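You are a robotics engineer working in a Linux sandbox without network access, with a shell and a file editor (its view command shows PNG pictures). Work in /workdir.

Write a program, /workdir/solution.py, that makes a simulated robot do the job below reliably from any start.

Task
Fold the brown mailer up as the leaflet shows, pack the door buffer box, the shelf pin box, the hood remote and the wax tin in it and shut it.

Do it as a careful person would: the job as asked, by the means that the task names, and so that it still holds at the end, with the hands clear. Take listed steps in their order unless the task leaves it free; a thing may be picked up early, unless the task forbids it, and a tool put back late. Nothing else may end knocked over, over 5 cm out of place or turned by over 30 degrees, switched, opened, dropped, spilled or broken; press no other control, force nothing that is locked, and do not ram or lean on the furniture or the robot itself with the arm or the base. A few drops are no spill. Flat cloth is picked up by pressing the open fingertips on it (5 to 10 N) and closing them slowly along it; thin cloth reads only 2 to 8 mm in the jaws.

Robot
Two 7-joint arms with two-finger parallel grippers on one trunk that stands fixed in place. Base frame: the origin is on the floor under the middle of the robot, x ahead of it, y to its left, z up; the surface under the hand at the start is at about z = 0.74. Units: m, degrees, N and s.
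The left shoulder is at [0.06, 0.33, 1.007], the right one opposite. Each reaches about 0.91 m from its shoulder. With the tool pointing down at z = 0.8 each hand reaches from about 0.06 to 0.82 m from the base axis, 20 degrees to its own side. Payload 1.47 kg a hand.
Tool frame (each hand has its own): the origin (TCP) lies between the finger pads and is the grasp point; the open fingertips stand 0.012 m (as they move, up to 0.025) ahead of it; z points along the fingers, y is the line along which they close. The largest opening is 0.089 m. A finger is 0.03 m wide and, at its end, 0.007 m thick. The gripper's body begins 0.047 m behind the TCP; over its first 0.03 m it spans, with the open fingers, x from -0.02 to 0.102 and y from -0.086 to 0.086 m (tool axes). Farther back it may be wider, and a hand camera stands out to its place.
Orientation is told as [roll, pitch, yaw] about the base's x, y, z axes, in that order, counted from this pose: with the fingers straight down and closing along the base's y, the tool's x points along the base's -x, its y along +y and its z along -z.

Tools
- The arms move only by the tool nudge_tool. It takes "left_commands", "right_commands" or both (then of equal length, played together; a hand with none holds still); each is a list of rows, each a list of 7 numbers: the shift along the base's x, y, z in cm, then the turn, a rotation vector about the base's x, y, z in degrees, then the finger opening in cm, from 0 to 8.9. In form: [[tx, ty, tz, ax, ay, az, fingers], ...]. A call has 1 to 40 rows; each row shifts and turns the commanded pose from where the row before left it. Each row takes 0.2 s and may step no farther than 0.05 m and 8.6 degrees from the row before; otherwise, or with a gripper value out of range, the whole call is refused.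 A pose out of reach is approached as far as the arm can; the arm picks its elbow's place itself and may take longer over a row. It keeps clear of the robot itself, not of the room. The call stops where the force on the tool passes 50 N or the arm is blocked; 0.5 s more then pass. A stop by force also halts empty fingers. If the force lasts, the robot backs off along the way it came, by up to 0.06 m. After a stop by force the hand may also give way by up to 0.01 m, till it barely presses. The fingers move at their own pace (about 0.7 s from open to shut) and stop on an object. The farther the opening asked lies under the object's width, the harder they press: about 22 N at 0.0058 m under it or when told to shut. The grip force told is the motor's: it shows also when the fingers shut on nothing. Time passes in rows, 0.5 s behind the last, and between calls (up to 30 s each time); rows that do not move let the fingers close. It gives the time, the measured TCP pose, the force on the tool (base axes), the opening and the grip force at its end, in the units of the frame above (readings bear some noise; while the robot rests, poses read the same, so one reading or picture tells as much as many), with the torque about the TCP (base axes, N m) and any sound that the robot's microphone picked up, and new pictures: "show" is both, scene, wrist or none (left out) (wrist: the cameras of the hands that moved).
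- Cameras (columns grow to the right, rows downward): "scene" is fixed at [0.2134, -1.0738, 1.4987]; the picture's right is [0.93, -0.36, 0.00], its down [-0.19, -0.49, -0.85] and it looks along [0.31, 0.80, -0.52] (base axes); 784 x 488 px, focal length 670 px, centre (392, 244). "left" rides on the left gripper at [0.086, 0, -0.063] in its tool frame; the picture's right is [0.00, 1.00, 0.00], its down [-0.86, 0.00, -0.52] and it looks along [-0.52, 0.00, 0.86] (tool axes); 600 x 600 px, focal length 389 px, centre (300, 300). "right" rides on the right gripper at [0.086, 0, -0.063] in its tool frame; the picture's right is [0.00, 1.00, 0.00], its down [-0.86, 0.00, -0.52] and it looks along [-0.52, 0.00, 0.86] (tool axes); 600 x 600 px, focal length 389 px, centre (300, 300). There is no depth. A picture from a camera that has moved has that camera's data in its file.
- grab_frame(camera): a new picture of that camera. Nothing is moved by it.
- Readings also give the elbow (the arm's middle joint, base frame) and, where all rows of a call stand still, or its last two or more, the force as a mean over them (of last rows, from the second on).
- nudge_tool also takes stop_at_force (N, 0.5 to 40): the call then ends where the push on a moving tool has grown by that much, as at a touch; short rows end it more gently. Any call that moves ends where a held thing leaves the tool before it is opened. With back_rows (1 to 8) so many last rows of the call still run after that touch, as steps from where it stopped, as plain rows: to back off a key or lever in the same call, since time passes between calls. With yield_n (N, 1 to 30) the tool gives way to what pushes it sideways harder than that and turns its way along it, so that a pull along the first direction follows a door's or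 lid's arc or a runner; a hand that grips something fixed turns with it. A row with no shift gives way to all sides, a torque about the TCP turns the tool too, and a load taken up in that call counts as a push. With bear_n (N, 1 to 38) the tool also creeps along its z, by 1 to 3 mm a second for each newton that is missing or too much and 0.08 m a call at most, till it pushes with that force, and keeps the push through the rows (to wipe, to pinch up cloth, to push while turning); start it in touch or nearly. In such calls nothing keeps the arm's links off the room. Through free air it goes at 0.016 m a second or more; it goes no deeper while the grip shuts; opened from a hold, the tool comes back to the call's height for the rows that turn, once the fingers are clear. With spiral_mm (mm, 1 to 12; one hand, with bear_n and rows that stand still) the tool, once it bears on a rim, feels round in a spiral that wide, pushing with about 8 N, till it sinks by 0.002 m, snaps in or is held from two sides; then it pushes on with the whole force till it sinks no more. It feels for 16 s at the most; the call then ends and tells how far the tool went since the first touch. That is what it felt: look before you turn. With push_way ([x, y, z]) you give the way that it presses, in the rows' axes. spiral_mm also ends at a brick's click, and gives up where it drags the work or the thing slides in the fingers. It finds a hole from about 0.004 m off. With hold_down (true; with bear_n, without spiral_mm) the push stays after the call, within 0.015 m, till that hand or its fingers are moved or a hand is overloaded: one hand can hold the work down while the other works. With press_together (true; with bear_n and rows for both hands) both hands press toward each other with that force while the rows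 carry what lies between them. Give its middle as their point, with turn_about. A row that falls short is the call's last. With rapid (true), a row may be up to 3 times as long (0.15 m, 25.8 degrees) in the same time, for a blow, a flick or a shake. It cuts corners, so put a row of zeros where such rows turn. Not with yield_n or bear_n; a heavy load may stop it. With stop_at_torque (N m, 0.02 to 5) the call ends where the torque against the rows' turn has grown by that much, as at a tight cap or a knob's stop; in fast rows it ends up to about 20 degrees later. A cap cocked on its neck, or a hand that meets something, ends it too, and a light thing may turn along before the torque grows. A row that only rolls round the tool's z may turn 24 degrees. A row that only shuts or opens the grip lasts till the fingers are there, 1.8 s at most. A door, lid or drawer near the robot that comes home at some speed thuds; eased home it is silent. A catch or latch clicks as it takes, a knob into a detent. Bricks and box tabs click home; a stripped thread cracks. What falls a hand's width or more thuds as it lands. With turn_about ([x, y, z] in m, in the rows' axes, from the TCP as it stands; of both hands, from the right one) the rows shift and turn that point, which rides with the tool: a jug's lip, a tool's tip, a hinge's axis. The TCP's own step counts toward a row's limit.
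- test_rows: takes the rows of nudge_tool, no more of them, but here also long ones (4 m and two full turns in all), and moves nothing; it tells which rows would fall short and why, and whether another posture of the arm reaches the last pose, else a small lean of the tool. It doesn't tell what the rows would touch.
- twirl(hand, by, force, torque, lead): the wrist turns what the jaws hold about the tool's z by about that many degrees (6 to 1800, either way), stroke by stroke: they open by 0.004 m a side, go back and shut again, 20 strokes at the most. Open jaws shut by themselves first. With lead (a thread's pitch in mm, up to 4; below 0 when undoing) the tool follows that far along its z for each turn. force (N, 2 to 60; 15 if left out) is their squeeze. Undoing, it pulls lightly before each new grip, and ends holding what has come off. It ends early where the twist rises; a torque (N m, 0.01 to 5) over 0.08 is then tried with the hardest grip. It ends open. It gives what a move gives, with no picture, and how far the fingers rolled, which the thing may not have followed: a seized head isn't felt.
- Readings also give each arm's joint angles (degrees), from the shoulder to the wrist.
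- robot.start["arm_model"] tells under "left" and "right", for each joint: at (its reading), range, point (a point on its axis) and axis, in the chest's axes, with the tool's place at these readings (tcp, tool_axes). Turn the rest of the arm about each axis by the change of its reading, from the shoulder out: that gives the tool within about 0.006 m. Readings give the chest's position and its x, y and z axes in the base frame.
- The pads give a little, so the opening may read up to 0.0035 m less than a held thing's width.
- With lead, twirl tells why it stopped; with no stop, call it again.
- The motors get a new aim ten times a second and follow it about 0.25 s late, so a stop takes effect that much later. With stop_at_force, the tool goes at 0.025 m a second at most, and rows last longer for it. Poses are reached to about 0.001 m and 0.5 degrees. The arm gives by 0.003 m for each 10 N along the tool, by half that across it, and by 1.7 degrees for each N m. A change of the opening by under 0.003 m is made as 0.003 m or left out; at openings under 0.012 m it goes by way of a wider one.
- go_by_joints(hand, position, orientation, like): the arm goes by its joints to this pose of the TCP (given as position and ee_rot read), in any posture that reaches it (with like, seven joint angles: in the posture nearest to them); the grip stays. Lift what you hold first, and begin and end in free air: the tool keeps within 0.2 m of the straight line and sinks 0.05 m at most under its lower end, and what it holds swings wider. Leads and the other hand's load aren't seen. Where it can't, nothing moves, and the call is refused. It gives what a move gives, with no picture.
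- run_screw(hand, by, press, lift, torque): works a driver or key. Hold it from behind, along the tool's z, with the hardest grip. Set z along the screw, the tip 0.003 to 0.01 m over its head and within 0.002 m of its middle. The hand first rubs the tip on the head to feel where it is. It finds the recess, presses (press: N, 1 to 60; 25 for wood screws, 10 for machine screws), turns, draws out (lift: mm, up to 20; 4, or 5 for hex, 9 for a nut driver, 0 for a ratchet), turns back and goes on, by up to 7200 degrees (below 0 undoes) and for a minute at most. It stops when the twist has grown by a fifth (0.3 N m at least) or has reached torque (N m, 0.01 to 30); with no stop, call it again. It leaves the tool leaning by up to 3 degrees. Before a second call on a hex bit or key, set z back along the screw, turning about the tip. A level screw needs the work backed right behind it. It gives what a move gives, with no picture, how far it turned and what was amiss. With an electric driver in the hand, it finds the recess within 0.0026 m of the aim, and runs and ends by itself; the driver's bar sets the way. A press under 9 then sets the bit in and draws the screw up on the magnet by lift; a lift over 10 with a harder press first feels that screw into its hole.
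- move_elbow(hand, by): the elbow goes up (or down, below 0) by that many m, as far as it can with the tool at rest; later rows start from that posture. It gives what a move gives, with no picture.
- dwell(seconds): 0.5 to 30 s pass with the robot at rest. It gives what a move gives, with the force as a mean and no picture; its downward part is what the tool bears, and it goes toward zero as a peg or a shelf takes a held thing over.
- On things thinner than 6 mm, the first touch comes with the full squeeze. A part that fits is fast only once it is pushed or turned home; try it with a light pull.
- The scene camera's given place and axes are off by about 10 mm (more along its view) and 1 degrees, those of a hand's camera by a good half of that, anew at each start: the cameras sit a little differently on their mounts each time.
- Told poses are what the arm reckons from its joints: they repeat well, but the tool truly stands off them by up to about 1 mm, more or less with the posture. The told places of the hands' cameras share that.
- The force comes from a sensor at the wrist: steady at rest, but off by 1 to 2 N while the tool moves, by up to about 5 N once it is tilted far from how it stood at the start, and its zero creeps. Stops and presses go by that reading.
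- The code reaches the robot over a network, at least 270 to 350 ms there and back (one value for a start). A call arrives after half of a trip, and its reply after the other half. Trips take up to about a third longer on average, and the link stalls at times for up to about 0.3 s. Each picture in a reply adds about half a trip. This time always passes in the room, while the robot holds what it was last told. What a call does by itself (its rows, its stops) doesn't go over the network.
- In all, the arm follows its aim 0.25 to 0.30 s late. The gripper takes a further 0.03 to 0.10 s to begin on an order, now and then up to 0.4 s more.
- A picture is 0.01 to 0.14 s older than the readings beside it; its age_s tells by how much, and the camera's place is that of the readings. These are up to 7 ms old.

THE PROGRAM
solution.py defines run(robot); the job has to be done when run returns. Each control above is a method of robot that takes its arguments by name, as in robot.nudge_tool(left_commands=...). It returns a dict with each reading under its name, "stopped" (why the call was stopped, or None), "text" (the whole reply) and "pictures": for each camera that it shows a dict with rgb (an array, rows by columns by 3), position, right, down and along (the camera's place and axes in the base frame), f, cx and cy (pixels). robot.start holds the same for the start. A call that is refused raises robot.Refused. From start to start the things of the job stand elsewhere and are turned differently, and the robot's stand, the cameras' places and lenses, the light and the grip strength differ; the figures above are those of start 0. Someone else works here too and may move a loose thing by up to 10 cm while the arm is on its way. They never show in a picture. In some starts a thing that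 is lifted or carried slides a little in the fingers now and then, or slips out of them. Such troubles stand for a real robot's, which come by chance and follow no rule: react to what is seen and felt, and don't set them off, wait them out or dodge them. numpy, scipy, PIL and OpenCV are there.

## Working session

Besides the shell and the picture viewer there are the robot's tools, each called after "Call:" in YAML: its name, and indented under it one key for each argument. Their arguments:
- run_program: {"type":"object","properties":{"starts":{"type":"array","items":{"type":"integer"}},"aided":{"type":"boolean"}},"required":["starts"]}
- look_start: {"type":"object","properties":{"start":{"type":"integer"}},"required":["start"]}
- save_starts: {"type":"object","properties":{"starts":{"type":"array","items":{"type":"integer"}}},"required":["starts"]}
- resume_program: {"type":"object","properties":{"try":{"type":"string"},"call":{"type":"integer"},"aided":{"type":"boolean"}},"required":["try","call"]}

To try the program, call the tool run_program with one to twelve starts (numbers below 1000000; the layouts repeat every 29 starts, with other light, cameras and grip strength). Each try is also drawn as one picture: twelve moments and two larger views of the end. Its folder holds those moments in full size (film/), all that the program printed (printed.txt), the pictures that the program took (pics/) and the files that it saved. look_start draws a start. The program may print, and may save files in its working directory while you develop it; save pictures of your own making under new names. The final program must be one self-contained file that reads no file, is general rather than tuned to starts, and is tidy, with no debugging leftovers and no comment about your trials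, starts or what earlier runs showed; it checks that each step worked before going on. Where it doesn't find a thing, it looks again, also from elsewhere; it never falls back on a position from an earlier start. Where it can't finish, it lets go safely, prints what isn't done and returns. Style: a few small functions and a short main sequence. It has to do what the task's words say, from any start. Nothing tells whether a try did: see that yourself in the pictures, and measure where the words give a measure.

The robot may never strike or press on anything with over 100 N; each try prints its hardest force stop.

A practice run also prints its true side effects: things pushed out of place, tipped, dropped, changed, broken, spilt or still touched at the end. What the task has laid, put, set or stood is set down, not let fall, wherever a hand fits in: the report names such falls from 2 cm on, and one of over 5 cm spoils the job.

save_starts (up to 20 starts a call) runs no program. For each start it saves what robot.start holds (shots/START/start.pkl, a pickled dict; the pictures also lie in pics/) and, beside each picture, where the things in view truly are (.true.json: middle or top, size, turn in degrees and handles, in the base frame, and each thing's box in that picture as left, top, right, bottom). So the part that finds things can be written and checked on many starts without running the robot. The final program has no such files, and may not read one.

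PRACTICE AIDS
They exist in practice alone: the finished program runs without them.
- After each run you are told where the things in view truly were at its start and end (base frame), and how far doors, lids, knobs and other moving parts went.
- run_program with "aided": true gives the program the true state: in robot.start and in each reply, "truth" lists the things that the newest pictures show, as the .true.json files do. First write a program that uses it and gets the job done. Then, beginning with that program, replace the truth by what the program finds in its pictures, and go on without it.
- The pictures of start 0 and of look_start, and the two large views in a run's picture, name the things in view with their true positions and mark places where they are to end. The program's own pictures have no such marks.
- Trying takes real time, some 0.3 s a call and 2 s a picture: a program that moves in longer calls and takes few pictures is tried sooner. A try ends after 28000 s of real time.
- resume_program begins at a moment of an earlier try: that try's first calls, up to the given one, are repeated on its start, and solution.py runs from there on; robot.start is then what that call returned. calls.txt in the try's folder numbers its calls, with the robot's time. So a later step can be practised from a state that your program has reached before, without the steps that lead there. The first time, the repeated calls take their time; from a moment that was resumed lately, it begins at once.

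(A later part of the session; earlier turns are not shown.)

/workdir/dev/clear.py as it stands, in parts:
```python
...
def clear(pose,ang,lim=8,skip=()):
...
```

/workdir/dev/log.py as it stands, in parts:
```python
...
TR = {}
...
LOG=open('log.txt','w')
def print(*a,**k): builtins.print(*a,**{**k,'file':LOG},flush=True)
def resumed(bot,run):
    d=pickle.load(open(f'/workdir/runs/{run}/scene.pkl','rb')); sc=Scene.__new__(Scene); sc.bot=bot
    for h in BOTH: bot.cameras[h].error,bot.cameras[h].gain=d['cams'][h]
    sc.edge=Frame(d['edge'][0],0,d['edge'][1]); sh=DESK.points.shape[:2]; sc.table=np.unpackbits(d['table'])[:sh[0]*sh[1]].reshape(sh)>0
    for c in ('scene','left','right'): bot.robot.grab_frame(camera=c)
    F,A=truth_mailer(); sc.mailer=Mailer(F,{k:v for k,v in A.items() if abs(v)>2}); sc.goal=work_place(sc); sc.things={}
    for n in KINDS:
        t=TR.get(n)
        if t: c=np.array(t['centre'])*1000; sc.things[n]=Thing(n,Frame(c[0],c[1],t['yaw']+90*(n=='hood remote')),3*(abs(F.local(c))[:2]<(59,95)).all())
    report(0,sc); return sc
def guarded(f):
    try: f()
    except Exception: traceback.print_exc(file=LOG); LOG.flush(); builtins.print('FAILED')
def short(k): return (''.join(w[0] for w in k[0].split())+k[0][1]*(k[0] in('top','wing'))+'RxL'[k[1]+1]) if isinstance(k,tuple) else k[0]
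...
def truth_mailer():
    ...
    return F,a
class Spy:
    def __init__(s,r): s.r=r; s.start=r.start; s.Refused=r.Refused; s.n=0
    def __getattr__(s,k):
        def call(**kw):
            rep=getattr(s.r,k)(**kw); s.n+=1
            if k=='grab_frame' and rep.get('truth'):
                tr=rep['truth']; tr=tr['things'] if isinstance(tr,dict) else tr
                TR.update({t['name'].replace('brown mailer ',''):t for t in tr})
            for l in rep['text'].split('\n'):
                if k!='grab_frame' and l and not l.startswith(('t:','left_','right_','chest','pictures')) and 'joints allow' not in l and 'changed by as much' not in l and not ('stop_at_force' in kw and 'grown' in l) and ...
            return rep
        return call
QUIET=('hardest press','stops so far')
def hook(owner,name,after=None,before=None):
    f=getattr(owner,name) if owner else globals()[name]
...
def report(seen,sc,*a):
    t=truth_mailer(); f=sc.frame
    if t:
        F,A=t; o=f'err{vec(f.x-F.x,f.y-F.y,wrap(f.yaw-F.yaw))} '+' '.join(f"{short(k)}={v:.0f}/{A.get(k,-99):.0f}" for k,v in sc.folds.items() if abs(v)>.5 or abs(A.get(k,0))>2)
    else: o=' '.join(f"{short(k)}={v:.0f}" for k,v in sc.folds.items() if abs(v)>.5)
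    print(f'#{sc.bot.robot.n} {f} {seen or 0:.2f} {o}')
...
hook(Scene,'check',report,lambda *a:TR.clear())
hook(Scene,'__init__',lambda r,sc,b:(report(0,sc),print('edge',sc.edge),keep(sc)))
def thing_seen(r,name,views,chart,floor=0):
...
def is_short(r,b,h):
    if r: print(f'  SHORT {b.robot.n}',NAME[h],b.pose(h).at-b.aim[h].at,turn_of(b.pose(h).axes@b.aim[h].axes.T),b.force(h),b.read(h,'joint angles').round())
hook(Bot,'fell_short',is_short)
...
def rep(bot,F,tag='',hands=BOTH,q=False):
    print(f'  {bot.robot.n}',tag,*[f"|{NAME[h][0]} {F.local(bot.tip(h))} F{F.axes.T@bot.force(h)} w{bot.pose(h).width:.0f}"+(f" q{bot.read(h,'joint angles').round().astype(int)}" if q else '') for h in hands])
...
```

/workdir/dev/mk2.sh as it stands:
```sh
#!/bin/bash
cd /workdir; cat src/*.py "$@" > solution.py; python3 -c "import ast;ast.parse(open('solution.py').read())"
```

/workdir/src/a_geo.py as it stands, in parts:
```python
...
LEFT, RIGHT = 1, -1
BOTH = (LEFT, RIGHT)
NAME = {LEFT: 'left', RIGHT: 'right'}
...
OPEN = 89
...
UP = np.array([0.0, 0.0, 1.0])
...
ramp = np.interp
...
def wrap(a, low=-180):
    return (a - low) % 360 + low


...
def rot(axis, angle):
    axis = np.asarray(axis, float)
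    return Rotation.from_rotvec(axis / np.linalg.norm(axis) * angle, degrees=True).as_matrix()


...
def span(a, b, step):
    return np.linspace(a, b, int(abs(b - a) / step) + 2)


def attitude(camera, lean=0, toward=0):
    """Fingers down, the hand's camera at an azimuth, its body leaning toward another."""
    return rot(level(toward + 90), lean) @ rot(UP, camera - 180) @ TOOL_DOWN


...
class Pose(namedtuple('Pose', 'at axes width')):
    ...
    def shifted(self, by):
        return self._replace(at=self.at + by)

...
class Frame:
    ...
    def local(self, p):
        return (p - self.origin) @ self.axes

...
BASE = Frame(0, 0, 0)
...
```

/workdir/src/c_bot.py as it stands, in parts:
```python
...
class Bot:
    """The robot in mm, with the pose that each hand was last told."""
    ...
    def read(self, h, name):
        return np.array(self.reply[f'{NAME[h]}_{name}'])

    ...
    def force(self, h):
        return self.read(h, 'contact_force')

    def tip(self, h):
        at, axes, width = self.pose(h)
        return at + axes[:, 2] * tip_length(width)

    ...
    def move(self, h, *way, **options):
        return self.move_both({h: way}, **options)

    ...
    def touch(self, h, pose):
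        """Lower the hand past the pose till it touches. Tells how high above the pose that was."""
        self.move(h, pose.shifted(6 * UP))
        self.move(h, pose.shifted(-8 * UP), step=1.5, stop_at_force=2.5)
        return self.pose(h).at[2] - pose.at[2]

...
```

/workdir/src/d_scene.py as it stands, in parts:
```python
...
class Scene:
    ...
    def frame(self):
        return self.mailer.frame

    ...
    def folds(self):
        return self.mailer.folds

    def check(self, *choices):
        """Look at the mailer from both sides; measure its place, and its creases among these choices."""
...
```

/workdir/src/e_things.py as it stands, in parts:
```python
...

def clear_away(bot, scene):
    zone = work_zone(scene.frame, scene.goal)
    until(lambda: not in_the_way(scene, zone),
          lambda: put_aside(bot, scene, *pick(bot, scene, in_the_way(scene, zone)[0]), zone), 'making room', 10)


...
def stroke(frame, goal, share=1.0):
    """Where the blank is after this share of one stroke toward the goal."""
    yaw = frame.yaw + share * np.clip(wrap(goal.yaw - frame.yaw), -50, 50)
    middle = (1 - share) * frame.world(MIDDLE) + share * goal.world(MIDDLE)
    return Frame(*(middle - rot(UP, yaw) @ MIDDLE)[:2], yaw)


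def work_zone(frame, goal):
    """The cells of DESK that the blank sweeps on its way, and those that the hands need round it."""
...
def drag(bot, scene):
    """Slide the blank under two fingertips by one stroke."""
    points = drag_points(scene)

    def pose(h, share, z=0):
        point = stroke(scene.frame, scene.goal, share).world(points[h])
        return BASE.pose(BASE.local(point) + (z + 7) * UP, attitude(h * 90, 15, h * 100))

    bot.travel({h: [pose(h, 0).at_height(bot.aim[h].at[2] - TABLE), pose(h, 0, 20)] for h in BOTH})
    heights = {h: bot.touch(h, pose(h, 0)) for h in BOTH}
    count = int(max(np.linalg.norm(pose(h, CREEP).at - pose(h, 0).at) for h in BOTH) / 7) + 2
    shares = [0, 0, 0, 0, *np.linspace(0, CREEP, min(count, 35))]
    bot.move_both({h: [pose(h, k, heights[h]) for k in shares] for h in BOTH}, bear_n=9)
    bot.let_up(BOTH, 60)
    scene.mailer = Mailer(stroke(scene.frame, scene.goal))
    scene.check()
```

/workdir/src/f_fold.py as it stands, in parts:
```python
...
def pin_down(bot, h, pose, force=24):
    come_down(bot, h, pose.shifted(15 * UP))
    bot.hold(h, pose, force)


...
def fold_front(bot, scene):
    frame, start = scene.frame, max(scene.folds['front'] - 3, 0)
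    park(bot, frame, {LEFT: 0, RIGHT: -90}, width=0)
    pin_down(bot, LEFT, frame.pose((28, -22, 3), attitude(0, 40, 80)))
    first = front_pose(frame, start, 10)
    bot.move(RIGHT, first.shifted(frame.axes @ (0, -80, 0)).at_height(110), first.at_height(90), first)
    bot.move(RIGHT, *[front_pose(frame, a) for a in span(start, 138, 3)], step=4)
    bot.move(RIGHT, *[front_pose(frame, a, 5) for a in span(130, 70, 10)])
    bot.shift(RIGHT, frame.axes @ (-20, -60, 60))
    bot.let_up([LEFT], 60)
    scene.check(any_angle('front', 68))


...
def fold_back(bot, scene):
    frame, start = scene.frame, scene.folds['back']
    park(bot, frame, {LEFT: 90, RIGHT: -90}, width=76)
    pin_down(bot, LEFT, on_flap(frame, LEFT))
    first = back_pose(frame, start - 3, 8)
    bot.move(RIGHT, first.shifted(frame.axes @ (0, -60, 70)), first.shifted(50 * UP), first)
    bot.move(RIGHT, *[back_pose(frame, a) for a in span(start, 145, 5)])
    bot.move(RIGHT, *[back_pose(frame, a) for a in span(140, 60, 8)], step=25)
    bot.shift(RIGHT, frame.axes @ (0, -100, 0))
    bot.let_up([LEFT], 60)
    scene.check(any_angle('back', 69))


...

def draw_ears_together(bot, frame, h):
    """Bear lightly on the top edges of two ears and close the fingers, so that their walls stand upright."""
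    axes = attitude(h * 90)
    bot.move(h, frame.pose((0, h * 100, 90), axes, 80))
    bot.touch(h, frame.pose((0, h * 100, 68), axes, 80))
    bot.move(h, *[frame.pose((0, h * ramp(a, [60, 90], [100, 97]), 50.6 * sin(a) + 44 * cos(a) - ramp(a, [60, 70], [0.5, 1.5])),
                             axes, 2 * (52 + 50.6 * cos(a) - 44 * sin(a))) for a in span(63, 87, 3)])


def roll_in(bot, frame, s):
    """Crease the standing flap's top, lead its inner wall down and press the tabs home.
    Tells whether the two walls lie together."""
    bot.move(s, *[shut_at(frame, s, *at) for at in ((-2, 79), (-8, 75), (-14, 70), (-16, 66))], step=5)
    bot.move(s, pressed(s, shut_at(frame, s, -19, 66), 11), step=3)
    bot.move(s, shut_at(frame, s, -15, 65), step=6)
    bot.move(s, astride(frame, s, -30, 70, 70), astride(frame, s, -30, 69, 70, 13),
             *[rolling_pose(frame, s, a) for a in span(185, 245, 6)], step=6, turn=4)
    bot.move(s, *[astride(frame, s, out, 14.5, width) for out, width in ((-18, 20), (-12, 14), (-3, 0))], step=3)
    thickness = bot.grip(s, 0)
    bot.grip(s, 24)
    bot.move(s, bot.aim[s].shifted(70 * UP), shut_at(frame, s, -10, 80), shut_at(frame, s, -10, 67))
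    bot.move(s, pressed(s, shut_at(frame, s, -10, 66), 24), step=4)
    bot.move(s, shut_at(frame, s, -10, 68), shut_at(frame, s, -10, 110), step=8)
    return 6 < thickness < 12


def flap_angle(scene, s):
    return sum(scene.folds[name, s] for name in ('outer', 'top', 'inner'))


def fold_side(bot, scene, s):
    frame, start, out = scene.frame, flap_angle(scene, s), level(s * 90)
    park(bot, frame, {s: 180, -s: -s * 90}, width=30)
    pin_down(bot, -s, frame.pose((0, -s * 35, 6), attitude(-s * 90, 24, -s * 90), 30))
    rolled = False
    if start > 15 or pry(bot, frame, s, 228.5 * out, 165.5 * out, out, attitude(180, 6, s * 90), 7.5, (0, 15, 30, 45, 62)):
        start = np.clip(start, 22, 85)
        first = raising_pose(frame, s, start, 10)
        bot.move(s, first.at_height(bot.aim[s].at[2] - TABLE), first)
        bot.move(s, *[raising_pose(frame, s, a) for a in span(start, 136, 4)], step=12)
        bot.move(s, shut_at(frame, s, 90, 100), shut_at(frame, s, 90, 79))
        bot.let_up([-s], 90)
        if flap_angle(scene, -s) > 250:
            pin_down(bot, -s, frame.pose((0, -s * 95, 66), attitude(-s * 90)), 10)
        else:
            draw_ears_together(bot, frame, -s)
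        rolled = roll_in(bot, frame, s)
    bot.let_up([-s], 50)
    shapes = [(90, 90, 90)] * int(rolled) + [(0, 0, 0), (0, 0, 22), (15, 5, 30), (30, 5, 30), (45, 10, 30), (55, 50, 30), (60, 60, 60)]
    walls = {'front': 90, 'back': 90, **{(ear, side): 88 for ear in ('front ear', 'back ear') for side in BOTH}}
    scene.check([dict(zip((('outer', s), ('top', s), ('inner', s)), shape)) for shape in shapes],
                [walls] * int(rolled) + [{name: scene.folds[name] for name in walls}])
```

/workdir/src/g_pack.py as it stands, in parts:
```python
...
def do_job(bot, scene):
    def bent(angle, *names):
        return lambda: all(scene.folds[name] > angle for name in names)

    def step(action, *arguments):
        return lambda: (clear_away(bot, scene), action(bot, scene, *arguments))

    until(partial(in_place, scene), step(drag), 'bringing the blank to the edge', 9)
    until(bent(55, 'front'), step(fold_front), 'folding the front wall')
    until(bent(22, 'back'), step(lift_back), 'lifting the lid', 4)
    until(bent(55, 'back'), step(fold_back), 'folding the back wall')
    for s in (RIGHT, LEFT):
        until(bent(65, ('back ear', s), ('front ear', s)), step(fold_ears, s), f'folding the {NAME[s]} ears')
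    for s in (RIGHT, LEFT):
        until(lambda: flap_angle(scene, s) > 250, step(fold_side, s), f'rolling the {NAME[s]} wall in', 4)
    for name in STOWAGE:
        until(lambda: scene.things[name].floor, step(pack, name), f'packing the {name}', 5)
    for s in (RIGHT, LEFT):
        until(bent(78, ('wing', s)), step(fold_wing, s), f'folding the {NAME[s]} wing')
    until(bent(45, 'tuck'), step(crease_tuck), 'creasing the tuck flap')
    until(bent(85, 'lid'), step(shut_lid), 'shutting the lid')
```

```bash
cd /workdir; ls runs/053_start29; cat runs/053_start29/log.txt | cut -c1-250
```

```text
calls.txt
film
film.png
log.txt
pics
printed.txt
scene.pkl
solution.py
#13 F(528.1,-101.7,-9.5) 0.00 err[-0.9  0.3 -0.1] 
edge F(389.5,0.0,0.1)
#20 aside wax tin F(745.0,78.0,0.0) [680. 143.]
== 30 drag t=57
  SHORT 37 left [-6.1  3.6 -8.3] [ 0.4  1.1 -0.1] [ 1.5 -0.4  2.9] [ 28.  19.   1. 132.  31.  22.  91.]
#41 F(486.3,-59.4,-0.6) 0.81 err[-0.7  0.6 -0. ] 
== 41 fold_front t=79
  SHORT 52 left [ -4.4   6.5 -15.3] [1.1 1.  0.3] [0.4 1.2 5.4] [ 25.  38.   8. 105.  60.  37. -20.]
#56 F(489.8,-59.2,0.3) 0.96 err[-0.2 -0.2 -0. ] f=63/65
== 56 lift_back t=121
  >77 stopped in row 3 (left hand): the held thing left the tool; the commanded pose is now the measured one
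#81 F(489.9,-59.4,-0.2) 0.91 err[-0.1 -0.4  0.1] f=62/65 b=30/31 l=2/-99
== 81 fold_back t=180
  >91 stopped in row 5 (left hand): the held thing left the tool; the commanded pose is now the measured one
#95 F(490.0,-59.8,-0.5) 0.93 err[-0.   0.2 -0.5] f=62/64 b=64/64 l=2/-99
== 95 fold_ears -1 t=212
  >109 stopped in row 2 (left hand): the held thing left the tool; the commanded pose is now the measured one
#113 F(492.1,-57.8,0.1) 0.88 err[0.1 1.2 0.1] f=52/56 b=57/57 l=2/-99 feR=83/80 beR=78/77
== 113 fold_ears 1 t=273
  >127 stopped in row 2 (right hand): the held thing left the tool; the commanded pose is now the measured one
#131 F(498.6,-65.5,-1.2) 0.86 err[-0.4  0.5 -0.2] f=47/51 b=53/53 feL=88/85 beL=82/78 feR=84/80 beR=77/77
== 131 fold_side -1 t=333
  >151 stopped in row 3 (left hand): the held thing left the tool; the commanded pose is now the measured one
  roll_in False
#172 F(521.5,113.8,-6.2) 0.90 err[-0.5 -0.2 -0.2] f=65/65 b=63/62 feL=89/85 beL=85/77 feR=83/-99 beR=79/-99 oR=35/-99 toR=7/-99 iR=27/-99
#179 aside shelf pin box F(658.0,284.0,52.0) [677. 302.]
  not seen wax tin [0.68, 0.143, 0.749]
  not seen wax tin [0.68, 0.143, 0.749]
  not seen wax tin [0.68, 0.143, 0.749]
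  not seen wax tin [0.68, 0.143, 0.749]
  not seen wax tin [0.68, 0.143, 0.749]
  not seen wax tin [0.68, 0.143, 0.749]
  not seen wax tin [0.68, 0.143, 0.749]
Traceback (most recent call last):
  File "solution.py", line 1407, in guarded
    try: f()
         ~^^
  File "solution.py", line 1480, in f
    scene=Scene(bot); scene.goal=work_place(scene); do_job(bot,scene); builtins.print('DONE')
                                                    ~~~~~~^^^^^^^^^^^
  File "solution.py", line 1379, in do_job
    until(lambda: flap_angle(scene, s) > 250, step(fold_side, s), f'rolling the {NAME[s]} wall in', 4)
    ~~~~~^^^^^^^^^^^^^^^^^^^^^^^^^^^^^^^^^^^^^^^^^^^^^^^^^^^^^^^^^^^^^^^^^^^^^^^^^^^^^^^^^^^^^^^^^^^^^
  File "solution.py", line 781, in until
    step()
    ~~~~^^
  File "solution.py", line 1370, in <lambda>
    return lambda: (clear_away(bot, scene), action(bot, scene, *arguments))
                    ~~~~~~~~~~^^^^^^^^^^^^
  File "solution.py", line 912, in clear_away
    until(lambda: not in_the_way(scene, zone),
    ~~~~~^^^^^^^^^^^^^^^^^^^^^^^^^^^^^^^^^^^^^
  File "solution.py", line 781, in until
    step()
    ~~~~^^
  File "solution.py", line 913, in <lambda>
    lambda: put_aside(bot, scene, *pick(bot, scene, in_the_way(scene, zone)[0]), zone), 'making room', 10)
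                                   ~~~~^^^^^^^^^^^^^^^^^^^^^^^^^^^^^^^^^^^^^^^^
  File "solution.py", line 846, in pick
    scene.search(name)
    ~~~~~~~~~~~~^^^^^^
  File "solution.py", line 769, in search
    raise Failed(f'the {name} was not found')
<run_path>.Failed: the wax tin was not found
```

View /workdir/runs/053_start29/film.png

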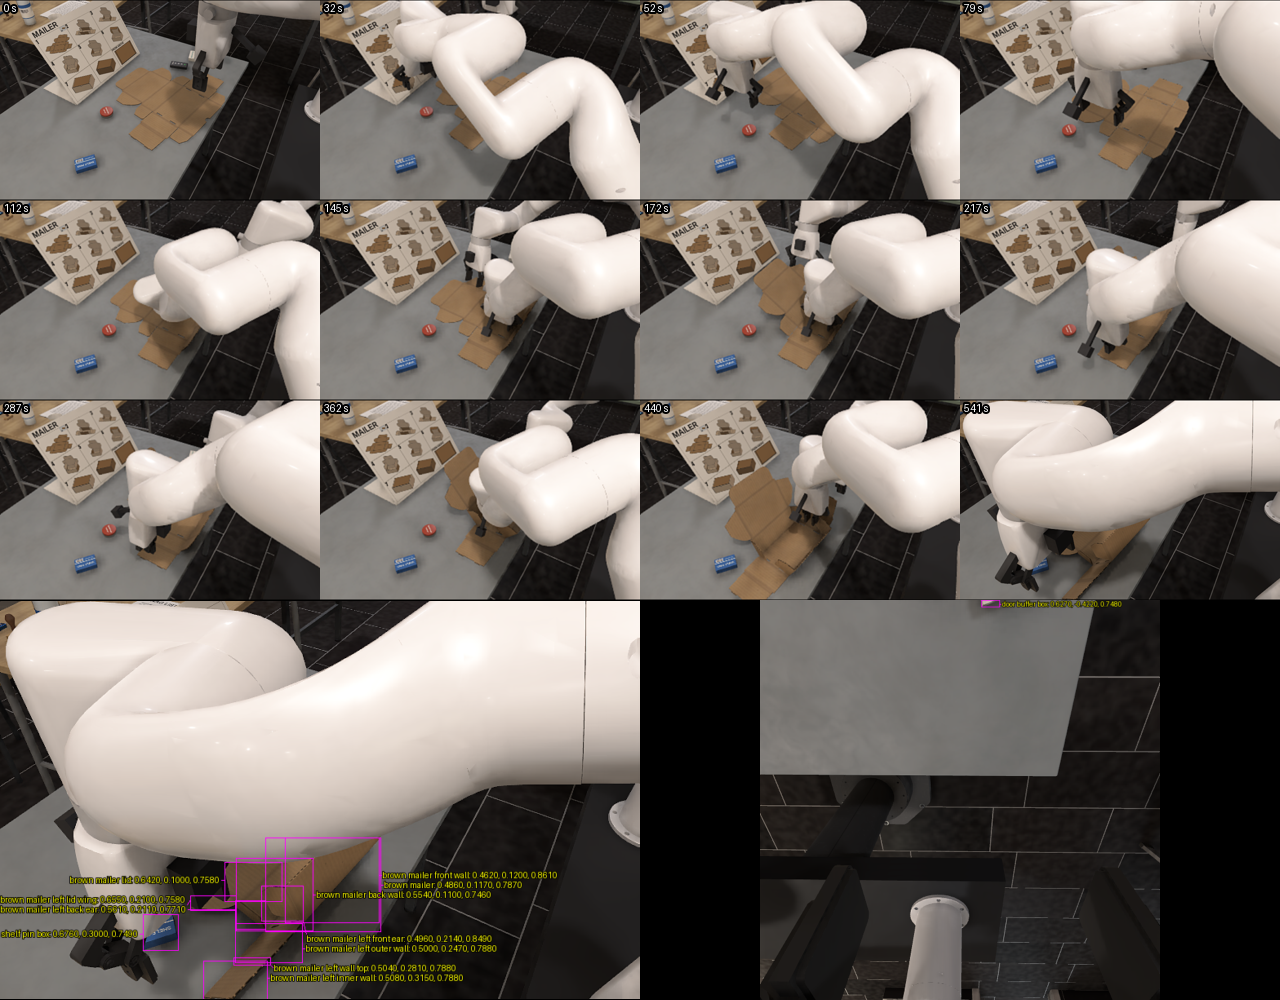

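```bash
cd /workdir; sed -n 105,175p runs/053_start29/calls.txt | cut -c1-230; ls runs/053_start29/pics | tr '\n' ' '
```

```text
105 247.6 s nudge_tool
106 257.3 s nudge_tool
107 261.8 s nudge_tool
108 263.3 s nudge_tool
109 264.8 s nudge_tool
110 266.9 s nudge_tool
111 272.8 s nudge_tool
112 273.1 s grab_frame
113 273.7 s grab_frame
114 278.1 s nudge_tool
115 280.8 s nudge_tool
116 282.1 s nudge_tool
117 284.2 s nudge_tool
118 287.1 s nudge_tool
119 290.2 s nudge_tool
120 299.1 s nudge_tool
121 302.4 s nudge_tool
122 304.7 s nudge_tool
123 309.0 s nudge_tool
124 317.9 s nudge_tool
125 322.4 s nudge_tool
126 323.9 s nudge_tool
127 325.1 s nudge_tool
128 327.0 s nudge_tool
129 333.0 s nudge_tool
130 333.4 s grab_frame
131 333.9 s grab_frame
132 343.6 s nudge_tool
133 346.6 s nudge_tool
134 347.7 s nudge_tool
135 349.0 s nudge_tool
136 351.9 s nudge_tool
137 353.8 s nudge_tool
138 354.9 s nudge_tool
139 357.0 s nudge_tool
140 358.1 s nudge_tool
141 360.2 s nudge_tool
142 361.9 s nudge_tool
143 363.8 s nudge_tool
144 365.7 s nudge_tool
145 367.6 s nudge_tool
146 369.6 s nudge_tool
147 371.1 s nudge_tool
148 372.9 s nudge_tool
149 379.9 s nudge_tool
150 381.9 s nudge_tool
151 383.4 s nudge_tool
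152 385.9 s nudge_tool
153 387.6 s nudge_tool
154 388.7 s nudge_tool
155 390.7 s nudge_tool
156 417.8 s nudge_tool
157 423.5 s nudge_tool
158 425.2 s nudge_tool
159 426.5 s nudge_tool
160 432.0 s nudge_tool
161 434.1 s nudge_tool
162 435.1 s nudge_tool
163 436.4 s nudge_tool
164 438.1 s nudge_tool
165 440.4 s nudge_tool
166 443.3 s nudge_tool
167 445.2 s nudge_tool
168 447.1 s nudge_tool
169 455.8 s nudge_tool
170 457.9 s go_by_joints
171 458.3 s grab_frame
172 458.9 s grab_frame
173 463.3 s nudge_tool
174 463.7 s grab_frame
175 466.1 s nudge_tool
000_left.json 000_left.png 000_right.json 000_right.png 000_scene.json 000_scene.png 007_left.json 007_left.png 008_right.json 008_right.png 011_left.json 011_left.png 012_right.json 012_right.png 014_left.json 014_left.png 015_right.json 015_right.png 019_left.json 019_left.png 021_left.json 021_left.png 034_left.json 034_left.png 036_left.json 036_left.png 050_left.json 050_left.png 052_right.json 052_right.png 071_left.json 071_left.png 072_right.json 072_right.png 102_left.json 102_left.png 103_right.json 103_right.png 119_left.json 119_left.png 120_right.json 120_right.png 141_left.json 141_left.png 142_right.json 142_right.png 162_left.json 162_left.png 163_right.json 163_right.png 208_left.json 208_left.png 209_right.json 209_right.png 211_left.json 211_left.png 214_left.json 214_left.png 224_left.json 224_left.png 226_left.json 226_left.png 230_left.json 230_left.png 232_left.json 232_left.png 235_left.json 235_left.png 236_right.json 236_right.png 238_left.json 238_left.png 239_right.json 239_right.png 241_left.json 241_left.png 242_right.json 242_right.png 245_left.json 245_left.png 246_right.json 246_right.png 248_left.json 248_left.png 249_right.json 249_right.png 251_left.json 251_left.png 252_right.json 252_right.png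 
```

```bash
cd /workdir; for d in runs/049_* runs/050_* runs/053*; do echo $d $(stat -c %y $d/solution.py $d/pics/000_scene.png $d/film.png | cut -c12-19) $(tail -1 $d/calls.txt); done; nproc; uptime
```

```text
runs/049_start126 10:39:14 00:00:00 00:00:00 9 8.6 s grab_frame
runs/049_start162 10:39:16 00:00:00 00:00:00 9 7.5 s grab_frame
runs/049_start192 10:38:51 00:00:00 00:00:00 9 13.6 s grab_frame
runs/049_start228 10:39:18 00:00:00 00:00:00 9 13.1 s grab_frame
runs/049_start260 10:38:50 00:00:00 00:00:00 9 13.3 s grab_frame
runs/049_start29 10:39:18 00:00:00 00:00:00 9 13.3 s grab_frame
runs/049_start62 10:38:50 00:00:00 00:00:00 9 13.6 s grab_frame
runs/049_start95 10:38:51 00:00:00 00:00:00 9 12.7 s grab_frame
runs/050_start126 10:57:55 00:00:00 00:00:00 197 389.5 s grab_frame
runs/050_start192 10:58:02 00:00:00 00:00:00 103 191.7 s grab_frame
runs/050_start23 10:58:18 00:00:00 00:00:00 101 186.6 s grab_frame
runs/050_start29 10:58:02 00:00:00 00:00:00 61 112.1 s grab_frame
runs/050_start62 10:58:01 00:00:00 00:00:00 146 292.7 s grab_frame
runs/053_start29 11:31:09 00:00:00 00:00:00 212 540.7 s grab_frame
2
 11:47:33 up  4:23,  0 users,  load average: 0.00, 0.01, 0.00
```

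```bash
cd /workdir; python3 - <<'E'
p='dev/log.py'; s=open(p).read()
s=s.replace('''            return rep
        return call
''','''            if k!='grab_frame': trace(s.n,k,kw,rep)
            return rep
        return call
TRACE=open('trace.txt','w'); SC=[]
def trace(n,k,kw,rep):
    import inspect
    F=SC[0].frame if SC else BASE; b=Bot.__new__(Bot); b.reply=rep
    names=[f.function for f in inspect.stack(0)[2:9] if f.function not in ('move','move_both','shift','g','<lambda>','until','do_job','f','guarded','run','<module>')][:2]
    o=f'{n} t{rep["t"]:.0f} '+'<'.join(names)+' '+(rep['stopped'] or '')[:12]
    for h in BOTH:
        mv=NAME[h]+'_commands' in kw or kw.get('hand')==NAME[h]
        if mv or np.linalg.norm(b.force(h))>2: o+=f" |{NAME[h][0].upper() if mv else NAME[h][0]} {F.local(b.tip(h))} F{F.axes.T@b.force(h)} w{b.pose(h).width:.0f}"+(f" q{b.read(h,'joint angles').round().astype(int)}" if mv else '')
    tr=rep.get('truth')
    if tr:
        tr=tr['things'] if isinstance(tr,dict) else tr; keepTR=dict(TR); TR.clear(); TR.update({t['name'].replace('brown mailer ',''):t for t in tr})
        t=truth_mailer(); TR.clear(); TR.update(keepTR)
        if t: o+=f' T{F.local(t[0].origin)[:2]} {wrap(t[0].yaw-F.yaw):.1f} '+' '.join(f'{short(k)}={v:.0f}' for k,v in t[1].items() if abs(v)>2)
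    TRACE.write(' '.join(o.split()).replace('[ ','[').replace(' ]',']')+'\\n'); TRACE.flush()
''')
s=s.replace("lambda r,sc,b:(report(0,sc),","lambda r,sc,b:(SC.append(sc),report(0,sc),").replace("    report(0,sc); return sc","    SC.append(sc); report(0,sc); return sc")
open(p,'w').write(s)

p='src/f_fold.py'; s=open(p).read()
a=s.index('def draw_ears_together'); b=s.index('def roll_in')
s=s[:a]+'''def draw_ears_together(bot, scene, h):
    """Bear lightly on the bevels of two ears and close the fingers, so that their walls stand upright."""
    def pose(share):
        reaches, heights = [], []
        for start in (scene.folds['front'], scene.folds['back']):
            angle, bevel = start + share * (87 - start), ramp(start, [48, 58], [2, 10.5])
            (u, z, _), corner = rot(UP, angle) @ (45 + 0.53 * bevel, 54.5 - bevel, 0), rot(UP, angle) @ (45, 54.5, 0)
            reaches.append(min(52 + u, OPEN / 2))
            heights.append(max(z, corner[1] - 1.5) - 1)
        return scene.frame.pose(((reaches[1] - reaches[0]) / 2, h * (101 - 4 * share), np.mean(heights)),
                                attitude(h * 90), sum(reaches))

    bot.move(h, pose(0).shifted(25 * UP))
    low = bot.touch(h, pose(0)) - 2.5
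    bot.move(h, *[pose(share).shifted(low * (1 - share) * UP) for share in np.linspace(0, 1, 11)])


'''+s[b:]
s=s.replace("draw_ears_together(bot, frame, -s)","draw_ears_together(bot, scene, -s)")
open(p,'w').write(s)
E
cat > dev/e.py <<'E'
def run(robot):
    bot=Bot(Spy(robot))
    def f():
        scene=resumed(bot,'053_start29'); scene.check(); fold_side(bot,scene,RIGHT)
    guarded(f)
E
dev/mk2.sh dev/log.py dev/e.py; grep -n "ear top" -A3 runs/03[5-9]*/printed.txt | head -20 | cut -c1-250
```

```text
runs/035_start9/printed.txt:5:ear top 68.07144939444902
runs/035_start9/printed.txt-6-drawn |l [ 1.4 97.  52.2] F[-0.6 -0.1  5. ] w15 q[ 17  19  10 119  -5  41 120] |r [  -8.3 -195.1   79.1] F[-0.5 -0.3 -0.5] w0 q[ -28   13   46  128  -13   44 -152]
runs/035_start9/printed.txt-7-ears held |l [-1.  97.7 43.6] F[-1.1 -0.1 15.4] w16 |r [  -8.4 -195.1   79.2] F[-0.8 -0.4 -0.4] w0
runs/035_start9/printed.txt-8- fw=92 riw=25 row=39 rwt=1 (F(511.0,4.0,-0.6), 0, 0.741)
--
runs/036_start9/printed.txt:1:ear top 68.07147289346938
runs/036_start9/printed.txt-2-68 |l [ 1.2 99.3 64.5] F[0.2 0.7 4.3] w60
runs/036_start9/printed.txt-3- bw=68 fw=68 lbe=82 lfe=81 (F(511.0,4.0,-0.6), 0, 0.741)
runs/036_start9/printed.txt-4-76 |l [ 1.1 98.9 60.2] F[-1.   0.5  3.5] w42
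```

Call:
resume_program:
  try: "053_start29"
  call: 131
  aided: true

```text
start 29: the program ran to its end; ended at 447 s after 48 calls; force stops 0; side effects: none; picture: runs/054_start29/film.png
truly, at the start (base frame, m): brown mailer middle [0.529, -0.102, 0.741], turned -99.0 degrees; door buffer box middle [0.627, -0.422, 0.748], turned -73.0 degrees; brown mailer inside top [0.533, -0.103, 0.743], turned -99.0 degrees; shelf pin box middle [0.659, 0.282, 0.749], turned 52.0 degrees; hood remote middle [0.654, -0.322, 0.748], turned 106.0 degrees; wax tin middle [0.744, 0.078, 0.749], turned 146.0 degrees; brown mailer right wall top middle [0.502, -0.265, 0.741], turned to 0.0 degrees (shut 90.0, open 0.0); brown mailer right outer wall middle [0.507, -0.231, 0.741], turned to -0.0 degrees (shut 90.0, open 0.0); brown mailer right inner wall middle [0.496, -0.299, 0.741], turned to 0.0 degrees (shut 90.0, open 0.0); brown mailer right front ear middle [0.421, -0.207, 0.741], turned to -0.0 degrees (shut 90.0, open 0.0); brown mailer right back ear middle [0.597, -0.237, 0.741], turned to 0.0 degrees (shut 90.0, open 0.0); brown mailer front wall middle [0.44, -0.088, 0.741], turned to 0.0 degrees (shut 90.0, open 0.0); brown mailer back wall middle [0.618, -0.117, 0.741], turned to -0.0 degrees (shut 90.0, open 0.0); brown mailer right lid wing middle [0.688, -0.241, 0.741], turned to 0.0 degrees (shut 90.0, open 0.0); brown mailer left front ear middle [0.461, 0.032, 0.741], turned to -0.0 degrees (shut 90.0, open 0.0); brown mailer lid middle [0.706, -0.132, 0.741], turned to -0.0 degrees (shut 90.0, open 0.0)
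truly, at the end (base frame, m): brown mailer middle [0.534, 0.103, 0.742], turned -101.0 degrees; door buffer box middle [0.627, -0.422, 0.748], turned -73.0 degrees; brown mailer inside top [0.538, 0.103, 0.743], turned -101.0 degrees; shelf pin box middle [0.659, 0.282, 0.749], turned 52.0 degrees; hood remote middle [0.654, -0.322, 0.748], turned 106.0 degrees; wax tin middle [0.68, 0.143, 0.749], turned 147.0 degrees; brown mailer left front ear middle [0.506, 0.208, 0.78], turned to 84.8 degrees (shut 90.0, open 0.0); brown mailer left lid wing middle [0.672, 0.189, 0.847], turned to 0.0 degrees (shut 90.0, open 0.0); brown mailer tuck flap middle [0.691, 0.072, 0.921], turned to -0.0 degrees (shut 90.0, open 0.0); brown mailer lid middle [0.65, 0.08, 0.846], turned to 0.2 degrees (shut 90.0, open 0.0); brown mailer left back ear middle [0.604, 0.192, 0.78], turned to 77.2 degrees (shut 90.0, open 0.0); brown mailer front wall middle [0.463, 0.117, 0.77], turned to 65.1 degrees (shut 90.0, open 0.0); brown mailer left outer wall middle [0.559, 0.231, 0.742], turned to 0.0 degrees (shut 90.0, open 0.0); brown mailer back wall middle [0.607, 0.089, 0.769], turned to 60.5 degrees (shut 90.0, open 0.0); brown mailer left wall top middle [0.566, 0.265, 0.742], turned to -0.1 degrees (shut 90.0, open 0.0); brown mailer right front ear middle [0.467, 0.015, 0.78], turned to 79.8 degrees (shut 90.0, open 0.0)
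truly, parts that move: brown mailer right wall top turns from 90 (shut) to 0 (open) degrees: 0 at the start, -0.7 to 14.9 on the way, 0.1 at the end; brown mailer right outer wall turns from 90 (shut) to 0 (open) degrees: -0 at the start, -0 to 86.9 on the way, 29.8 at the end; brown mailer right inner wall turns from 90 (shut) to 0 (open) degrees: 0 at the start, 0 to 48.1 on the way, 21.8 at the end; brown mailer right front ear turns from 90 (shut) to 0 (open) degrees: -0 at the start, -0 to 138.7 on the way, 79.8 at the end; brown mailer right back ear turns from 90 (shut) to 0 (open) degrees: 0 at the start, -1.3 to 131.8 on the way, 76.9 at the end; brown mailer front wall turns from 90 (shut) to 0 (open) degrees: 0 at the start, 0 to 127.9 on the way, 65.1 at the end; brown mailer back wall turns from 90 (shut) to 0 (open) degrees: -0 at the start, -0 to 75.2 on the way, 60.5 at the end; brown mailer right lid wing turns from 90 (shut) to 0 (open) degrees: 0 at the start, -1.4 to 11.2 on the way, 1.4 at the end
```

```bash
cd /workdir; cat runs/054_start29/log.txt | cut -c1-250; cut -c1-330 runs/054_start29/trace.txt
```

```text
#3 F(499.0,-66.0,-1.0) 0.00 err[0. 0. 0.] f=51/51 b=53/53 feL=85/85 beL=78/78 feR=80/80 beR=77/77
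#6 F(498.6,-65.7,-1.2) 0.88 err[-0.4  0.3 -0.2] f=47/51 b=53/53 feL=91/85 beL=80/78 feR=83/80 beR=77/77
== 6 fold_side -1 t=337
  >27 stopped in row 3 (left hand): the held thing left the tool; the commanded pose is now the measured one
  roll_in False
#48 F(534.0,104.0,-11.1) 0.93 err[-0.   1.  -0.1] f=65/65 b=61/60 feL=92/85 beL=84/77 feR=82/80 beR=78/-99 oR=28/-99 toR=1/-99 iR=26/-99
4 t337 travel<park |L [7.9 254.1 237.8] F[0. -0.1 -0.1] w89 q[9 0 8 113 0 67 108] |R [17.7 -255.9 238.1] F[0.1 -0.5 0.6] w89 q[-5 -4 6 117 0 67 91] T[0. 0.] 0.0 beR=77 beL=78 feL=85 feR=80 b=53 f=51
7 t348 travel<park |L [-15.2 254.3 105.6] F[0.2 -0.1 -0.2] w30 q[9 4 9 129 -1 47 108] |R [-14.9 -255. 106.] F[0.1 -0.2 1.1] w30 q[94 -44 -84 132 -50 65 -140] T[0.4 -0.3] -0.0 feR=80 feL=85 beL=78 beR=77 f=51 b=53
8 t351 come_down<pin_down |L [-0.7 34.6 21.4] F[0.2 -0.2 0.2] w30 q[16 28 20 118 27 24 97] T[0.4 -0.3] 0.2 feL=85 beL=78 f=51 b=53 feR=80 beR=77
9 t352 touch<hold |L [-0.3 34.4 12.7] F[0.4 -0.4 -0.1] w30 q[16 30 20 118 27 23 97] T[0.4 -0.3] 0.2 feL=85 beL=78 f=51 b=53 feR=80 beR=77
10 t354 touch<hold stopped in r |L [-0.5 34.5 8.5] F[0.1 -0.2 0.3] w30 q[16 30 20 118 28 23 96] T[0.4 -0.3] 0.2 feL=85 beL=78 f=51 b=53 feR=80 beR=77
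11 t357 bear<hold |L [-0.3 34.3 8.2] F[-1.9 -1.1 25.] w31 q[15 30 21 119 29 21 95] T[1.4 -0.3] 0.2 feL=85 beL=78 f=51 b=53 feR=80 beR=77
12 t359 come_down<pry |l [-0.3 34.3 8.2] F[-1.8 -0.9 25.3] w31 |R [-0.4 -205.1 29.8] F[0.2 0.5 1.] w60 q[109 -49 -102 131 -57 52 -135] T[1.4 -0.3] -0.0 feL=85 beL=78 f=51 b=53 beR=77 feR=80
13 t360 touch<pry |l [-0.3 34.3 8.2] F[-1.9 -1. 25.3] w31 |R [-0.3 -205.1 10.8] F[0.4 0.4 0.7] w60 q[111 -50 -106 131 -59 50 -134] T[1.4 -0.3] -0.0 feL=85 beL=78 f=51 b=53 beR=77 feR=80
14 t362 touch<pry stopped in r |l [-0.3 34.3 8.2] F[-1.7 -1.1 25.] w31 |R [-0.8 -205.6 4.2] F[0.4 -0.1 0.9] w60 q[112 -51 -107 131 -60 49 -133] T[1.4 -0.3] -0.0 feL=85 beL=78 f=51 b=53 beR=77 feR=80
15 t363 pry<fold_side |l [-0.3 34.3 8.2] F[-1.7 -1.2 24.7] w31 |R [0.5 -205.7 3.5] F[-0.8 0.4 3.6] w60 q[112 -50 -108 131 -61 49 -133] T[1.4 -0.3] -0.0 feL=85 beL=78 f=51 b=53 beR=77 feR=80
16 t365 pry<fold_side |l [-0.3 34.3 8.1] F[-1.6 -1. 24.8] w31 |R [0.4 -198.2 3.6] F[-1.1 -3.4 3.8] w61 q[114 -50 -108 131 -61 49 -131] T[1.4 -0.3] -0.0 feL=85 beL=78 f=51 b=53 beR=77 feR=80
17 t367 pry<fold_side |l [-0.3 34.3 8.1] F[-1.7 -1. 24.9] w31 |R [0.3 -197.4 3.2] F[-1.1 -9.4 4.9] w62 q[114 -50 -108 131 -61 49 -131] T[1.4 -0.3] -0.0 feL=85 beL=78 f=51 b=53 beR=77 feR=80
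18 t368 pry<fold_side |l [-0.3 34.5 8.1] F[-1.6 -0.7 24.9] w31 |R [0.4 -196.9 3.2] F[-1.9 -11.9 5.7] w63 q[114 -50 -108 131 -61 50 -131] T[1.4 -0.3] -0.0 feL=85 beL=78 f=51 b=53 beR=77 feR=80
19 t370 pry<fold_side |l [-0.4 35.9 8.2] F[-1.5 0.6 23.6] w31 |R [0.6 -193.9 16.3] F[0.7 -10.3 2.2] w62 q[113 -49 -105 131 -60 51 -131] T[1.4 1.7] -0.0 iR=6 toR=6 feL=85 beL=78 f=51 b=53 beR=77 feR=80
20 t372 pry<fold_side |l [-0.4 35.9 8.2] F[-1.7 0.7 23.5] w31 |R [0.9 -189. 31.3] F[-0.4 -8.7 3.] w62 q[112 -49 -103 131 -58 52 -132] T[1.4 1.7] -0.0 iR=13 toR=13 feL=85 beL=78 f=51 b=53 beR=77 feR=80
21 t374 pry<fold_side |l [-0.4 35.9 8.2] F[-1.5 0.5 23.3] w31 |R [0.7 -179.9 45.1] F[-0.5 -8.1 4.2] w61 q[112 -48 -100 130 -56 54 -132] T[1.4 1.7] -0.0 iR=26 toR=15 feL=85 beL=78 f=51 b=53 beR=77 feR=80
22 t376 pry<fold_side |l [-0.4 35.9 8.2] F[-1.6 0.7 23.5] w31 |R [0.4 -165.7 57.] F[-0.9 -5.7 6.3] w61 q[113 -47 -98 130 -54 55 -130] T[1.4 1.7] -0.0 iR=48 toR=11 feL=85 beL=78 f=51 b=53 beR=77 feR=80
23 t377 pry<fold_side |l [-0.4 35.9 8.2] F[-1.7 0.7 23.6] w31 |R [-0.9 -174. 64.2] F[-0.2 0.1 0.6] w60 q[110 -48 -96 130 -53 55 -132] T[1.4 1.7] -0.0 iR=20 feL=85 beL=78 f=51 b=53 feR=80 beR=77
24 t379 fold_side |l [-0.4 35.9 8.2] F[-1.4 0.3 23.9] w31 |R [-8.8 -241.5 5.1] F[0.1 0. 0.3] w0 q[109 -47 -105 133 -63 53 -133] T[1.4 1.7] -0.0 iR=20 feL=85 beL=78 f=51 b=53 feR=80
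25 t386 fold_side |l [-0.4 36.1 8.2] F[-1.6 0.3 23.6] w31 |R [-8.4 -70.7 103.3] F[-0.3 -0.9 1.3] w0 q[130 -42 -96 122 -48 63 -121] T[1.4 1.7] -0.0 iR=41 toR=9 feL=85 beL=78 f=51 b=53 oR=87 feR=87 beR=88
26 t388 fold_side |l [-0.4 36. 8.2] F[-1.5 0.7 23.6] w31 |R [-8.2 -195.1 79.] F[0.2 0.1 1.1] w0 q[107 -44 -92 131 -52 61 -132] T[1.4 1.7] -0.0 iR=24 feL=85 beL=78 f=51 b=53 oR=40 feR=80
27 t390 let_up<fold_side stopped in r |L [-0.1 36.7 8.8] F[-0. 0.3 2.2] w30 q[15 30 20 119 28 22 96] T[1.4 1.7] 0.0 iR=24 feL=85 beL=78 f=51 b=53 oR=40 feR=80
28 t392 let_up<fold_side |L [-0.3 35.9 97.8] F[0.1 -0.3 0.1] w30 q[16 18 18 118 26 33 102] T[1.4 1.7] 0.2 iR=24 oR=40 feL=85 beL=78 feR=80 f=51 b=53 beR=77
29 t394 draw_ears_together<fold_side |L [-1.2 100.6 92.3] F[0.5 -0.2 -0.1] w87 q[28 20 7 113 -3 47 125] T[1.4 1.7] 0.0 iR=24 feL=85 beL=78 oR=40 feR=80 beR=77 f=51 b=53
30 t395 touch<draw_ears_together |L [-1.1 100.9 72.8] F[0.2 -0.5 -0.2] w87 q[28 22 7 114 -4 45 125] T[1.4 1.7] 0.0 iR=24 feL=85 beL=78 oR=40 feR=80 beR=77 f=51 b=53
31 t397 touch<draw_ears_together stopped in r |L [-1.1 100.9 69.3] F[0.2 -0.1 0.3] w87 q[28 22 7 114 -4 44 125] T[1.4 1.7] 0.0 iR=24 feL=85 beL=77 oR=40 feR=80 beR=77 f=52 b=53
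32 t405 draw_ears_together<fold_side |L [2.2 96.8 48.4] F[0.1 -0.2 -0.1] w8 q[28 24 6 113 -4 44 125] T[0.4 1.7] 0.3 iR=24 beL=78 feL=85 oR=40 feR=80 b=65 f=65
33 t411 roll_in<fold_side |R [-8.2 -90.2 64.9] F[-0.1 -0.8 1.7] w0 q[129 -44 -100 125 -52 59 -120] T[13.7 86.] -5.8 iR=36 toR=6 f=65 oR=39 b=62 feL=85 feR=80 beR=77 beL=77
34 t413 roll_in<fold_side |R [-12.5 -88.7 53.9] F[-0.1 -0.6 0.9] w0 q[130 -44 -102 126 -54 58 -119] T[17.2 108.] -6.8 iR=26 f=65 oR=34 feR=80 b=61 beR=77 feL=85 beL=77
35 t414 roll_in<fold_side |R [-7.7 -91.3 64.3] F[0.6 0.2 0.7] w0 q[129 -44 -100 125 -53 59 -120] T[17.2 108.] -6.8 iR=24 f=65 feR=80 b=61 oR=35 beR=77 feL=85 beL=77
36 t419 roll_in<fold_side |R [-8.1 -83.8 13.5] F[-0.1 -0.5 1.2] w34 q[135 -48 -109 125 -59 54 -116] T[32. 169.3] -9.8 feR=80 iR=22 beR=77 oR=23 f=65 b=60 feL=85
37 t421 roll_in<fold_side |R [-7.7 -95.1 13.2] F[0.3 0.2 0.6] w0 q[133 -47 -109 126 -59 54 -118] T[32. 169.3] -9.8 feR=80 oR=30 beR=77 iR=22 f=65 b=60 feL=85
38 t422 grip<roll_in |R [-7.8 -95. 13.2] F[0.1 0.3 0.8] w0 q[133 -47 -109 126 -59 54 -117] T[32. 169.3] -9.8 feR=80 oR=30 beR=77 iR=22 f=65 b=60 feL=85
39 t424 grip<roll_in |R [-7.8 -95. 12.6] F[0.2 0.3 0.7] w24 q[133 -47 -109 126 -59 54 -117] T[32. 169.3] -9.8 feR=80 oR=30 beR=77 iR=22 f=65 b=60 feL=85
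40 t426 roll_in<fold_side |R [-7.5 -95.9 65.4] F[0.2 0.1 1.] w0 q[128 -43 -100 126 -52 58 -121] T[32. 169.3] -9.8 feR=80 oR=30 beR=77 iR=22 f=65 b=60 feL=85
41 t428 roll_in<fold_side |R [-17.6 -99.2 40.3] F[0.4 0.2 0.8] w0 q[128 -44 -103 128 -55 55 -119] T[32. 169.3] -9.8 feR=80 oR=30 beR=77 iR=22 f=65 b=60 feL=85
42 t431 roll_in<fold_side |R [-7.7 -95.6 108.9] F[-0.3 0.2 0.5] w0 q[123 -41 -93 124 -48 63 -123] T[32. 169.3] -9.8 feR=80 oR=30 beR=77 iR=22 f=65 b=60 feL=85
43 t433 let_up<fold_side |L [2.1 96.7 48.6] F[0. -0.2 -0.1] w8 q[28 24 6 113 -4 44 125] T[32. 169.3] -9.8 feR=80 oR=30 beR=77 iR=22 f=65 b=60 feL=85
44 t434 let_up<fold_side |L [1.6 96.6 99.] F[-0.1 -0.2 -0.3] w8 q[28 19 7 111 -3 51 125] T[32. 169.3] -9.8 feR=80 beR=77 iR=22 oR=30 f=65 b=60 feL=85
45 t443 travel<park |L [6.8 254.8 237.7] F[0. -0.3 -0.1] w88 q[16 0 1 114 0 67 107] |R [18.8 -255.8 236.] F[-0.1 -0.3 0.3] w88 q[61 -8 -57 118 -7 66 97] T[32. 169.3] -9.8 feL=85 beL=77 f=65 b=60 feR=80
46 t445 jump<check |R [18.4 -254.8 237.9] F[0.1 -0.1 0.7] w88 q[9 -4 -8 118 -1 66 92] T[32. 169.3] -9.8 feL=85 beL=77 f=65 b=60 feR=80
```

```bash
cd /workdir; python3 - <<'E'
p='src/f_fold.py'; s=open(p).read()
a=s.index('def draw_ears_together'); b=s.index('def roll_in')
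s=s[:a]+'''def drawing_pose(frame, h, wall):
    """Open fingertips on the bevels of two ears whose walls stand at this angle."""
    u, z, _ = rot(UP, wall) @ (50.6, 44, 0)
    return frame.pose((0, h * ramp(wall, [60, 90], [100, 97]), z - ramp(wall, [60, 70], [0.5, 1.5])),
                      attitude(h * 90), min(104 + 2 * u, OPEN))


def draw_ears_together(bot, frame, h):
    """Bear lightly on two ears and close the fingers till their walls stand upright; then take a deeper
    hold and do it again. Tells whether the ears are held."""
    first = drawing_pose(frame, h, 54)
    for attempt in range(4):
        bot.move(h, bot.aim[h].shifted(25 * UP), first.shifted(20 * UP))
        bot.touch(h, first)
        bot.move(h, *[drawing_pose(frame, h, a) for a in span(57, 87, 3)])
        if attempt and bot.force(h)[2] > 2:
            return True
    return False


'''+s[b:]
s=s.replace('''            pin_down(bot, -s, frame.pose((0, -s * 95, 66), attitude(-s * 90)), 10)
        else:
            draw_ears_together(bot, scene, -s)
        rolled = roll_in(bot, frame, s)
''','''            pin_down(bot, -s, frame.pose((0, -s * 95, 66), attitude(-s * 90)), 10)
        rolled = (flap_angle(scene, -s) > 250 or draw_ears_together(bot, frame, -s)) and roll_in(bot, frame, s)
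''')
s=s.replace("span(start, 138, 3)], step=4)","span(start, 143, 3)], step=4)").replace("span(130, 70, 10)])","span(135, 70, 10)])")
s=s.replace("span(start, 145, 5)])","span(start, 149, 5)])")
open(p,'w').write(s)
p='src/e_things.py'; s=open(p).read()
s=s.replace('''def clear_away(bot, scene):
    zone = work_zone(scene.frame, scene.goal)
''','''def clear_away(bot, scene, goal):
    zone = work_zone(scene.frame, goal)
''').replace('''    """Slide the blank under two fingertips by one stroke."""
''','''    """Slide the blank under two fingertips by one stroke."""
    clear_away(bot, scene, scene.goal)
''')
open(p,'w').write(s)
p='src/g_pack.py'; s=open(p).read()
s=s.replace("(clear_away(bot, scene), action","(clear_away(bot, scene, scene.frame), action").replace("step(drag), 'bringing","partial(drag, bot, scene), 'bringing")
open(p,'w').write(s)
p='dev/log.py'; s=open(p).read()
s=s.replace("QUIET=('hardest press','stops so far')","QUIET=('hardest press','stops so far')\nNOISE='let_up'")
s=s.replace("if k!='grab_frame' and l and","if k!='grab_frame' and not inside('let_up') and l and")
s=s.replace("    if r: print(f'  SHORT","    if r and not inside('let_up'): print(f'  SHORT")
s=s.replace("class Spy:","def inside(n):\n    import inspect\n    return any(f.function==n for f in inspect.stack(0)[:9])\nclass Spy:")
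s=s.replace("except Exception: traceback.print_exc(file=LOG); LOG.flush(); builtins.print('FAILED')","except Exception as e: print('FAILED',repr(e),[f'{f.name}:{f.lineno}' for f in traceback.extract_tb(e.__traceback__) if f.name not in ('g','<lambda>','until')]); builtins.print('FAILED')")
open(p,'w').write(s)
E
cat > dev/e.py <<'E'
def run(robot):
    bot=Bot(Spy(robot))
    def f():
        scene=resumed(bot,'053_start29'); scene.check(); do_job(bot,scene); builtins.print('DONE')
    guarded(f)
E
sed -i "s/    until(partial(in_place, scene), partial(drag/    until(lambda: scene.folds['front'] or in_place(scene), partial(drag/" src/g_pack.py
python3 - <<'E'
p='/workdir/dev/e.py'; s=open(p).read()
s=s.replace("scene.check(); do_job(bot,scene)","scene.check(); fold_side(bot,scene,RIGHT)")
open(p,'w').write(s)
E
dev/mk2.sh dev/log.py dev/e.py
```

```text
(no output)
```

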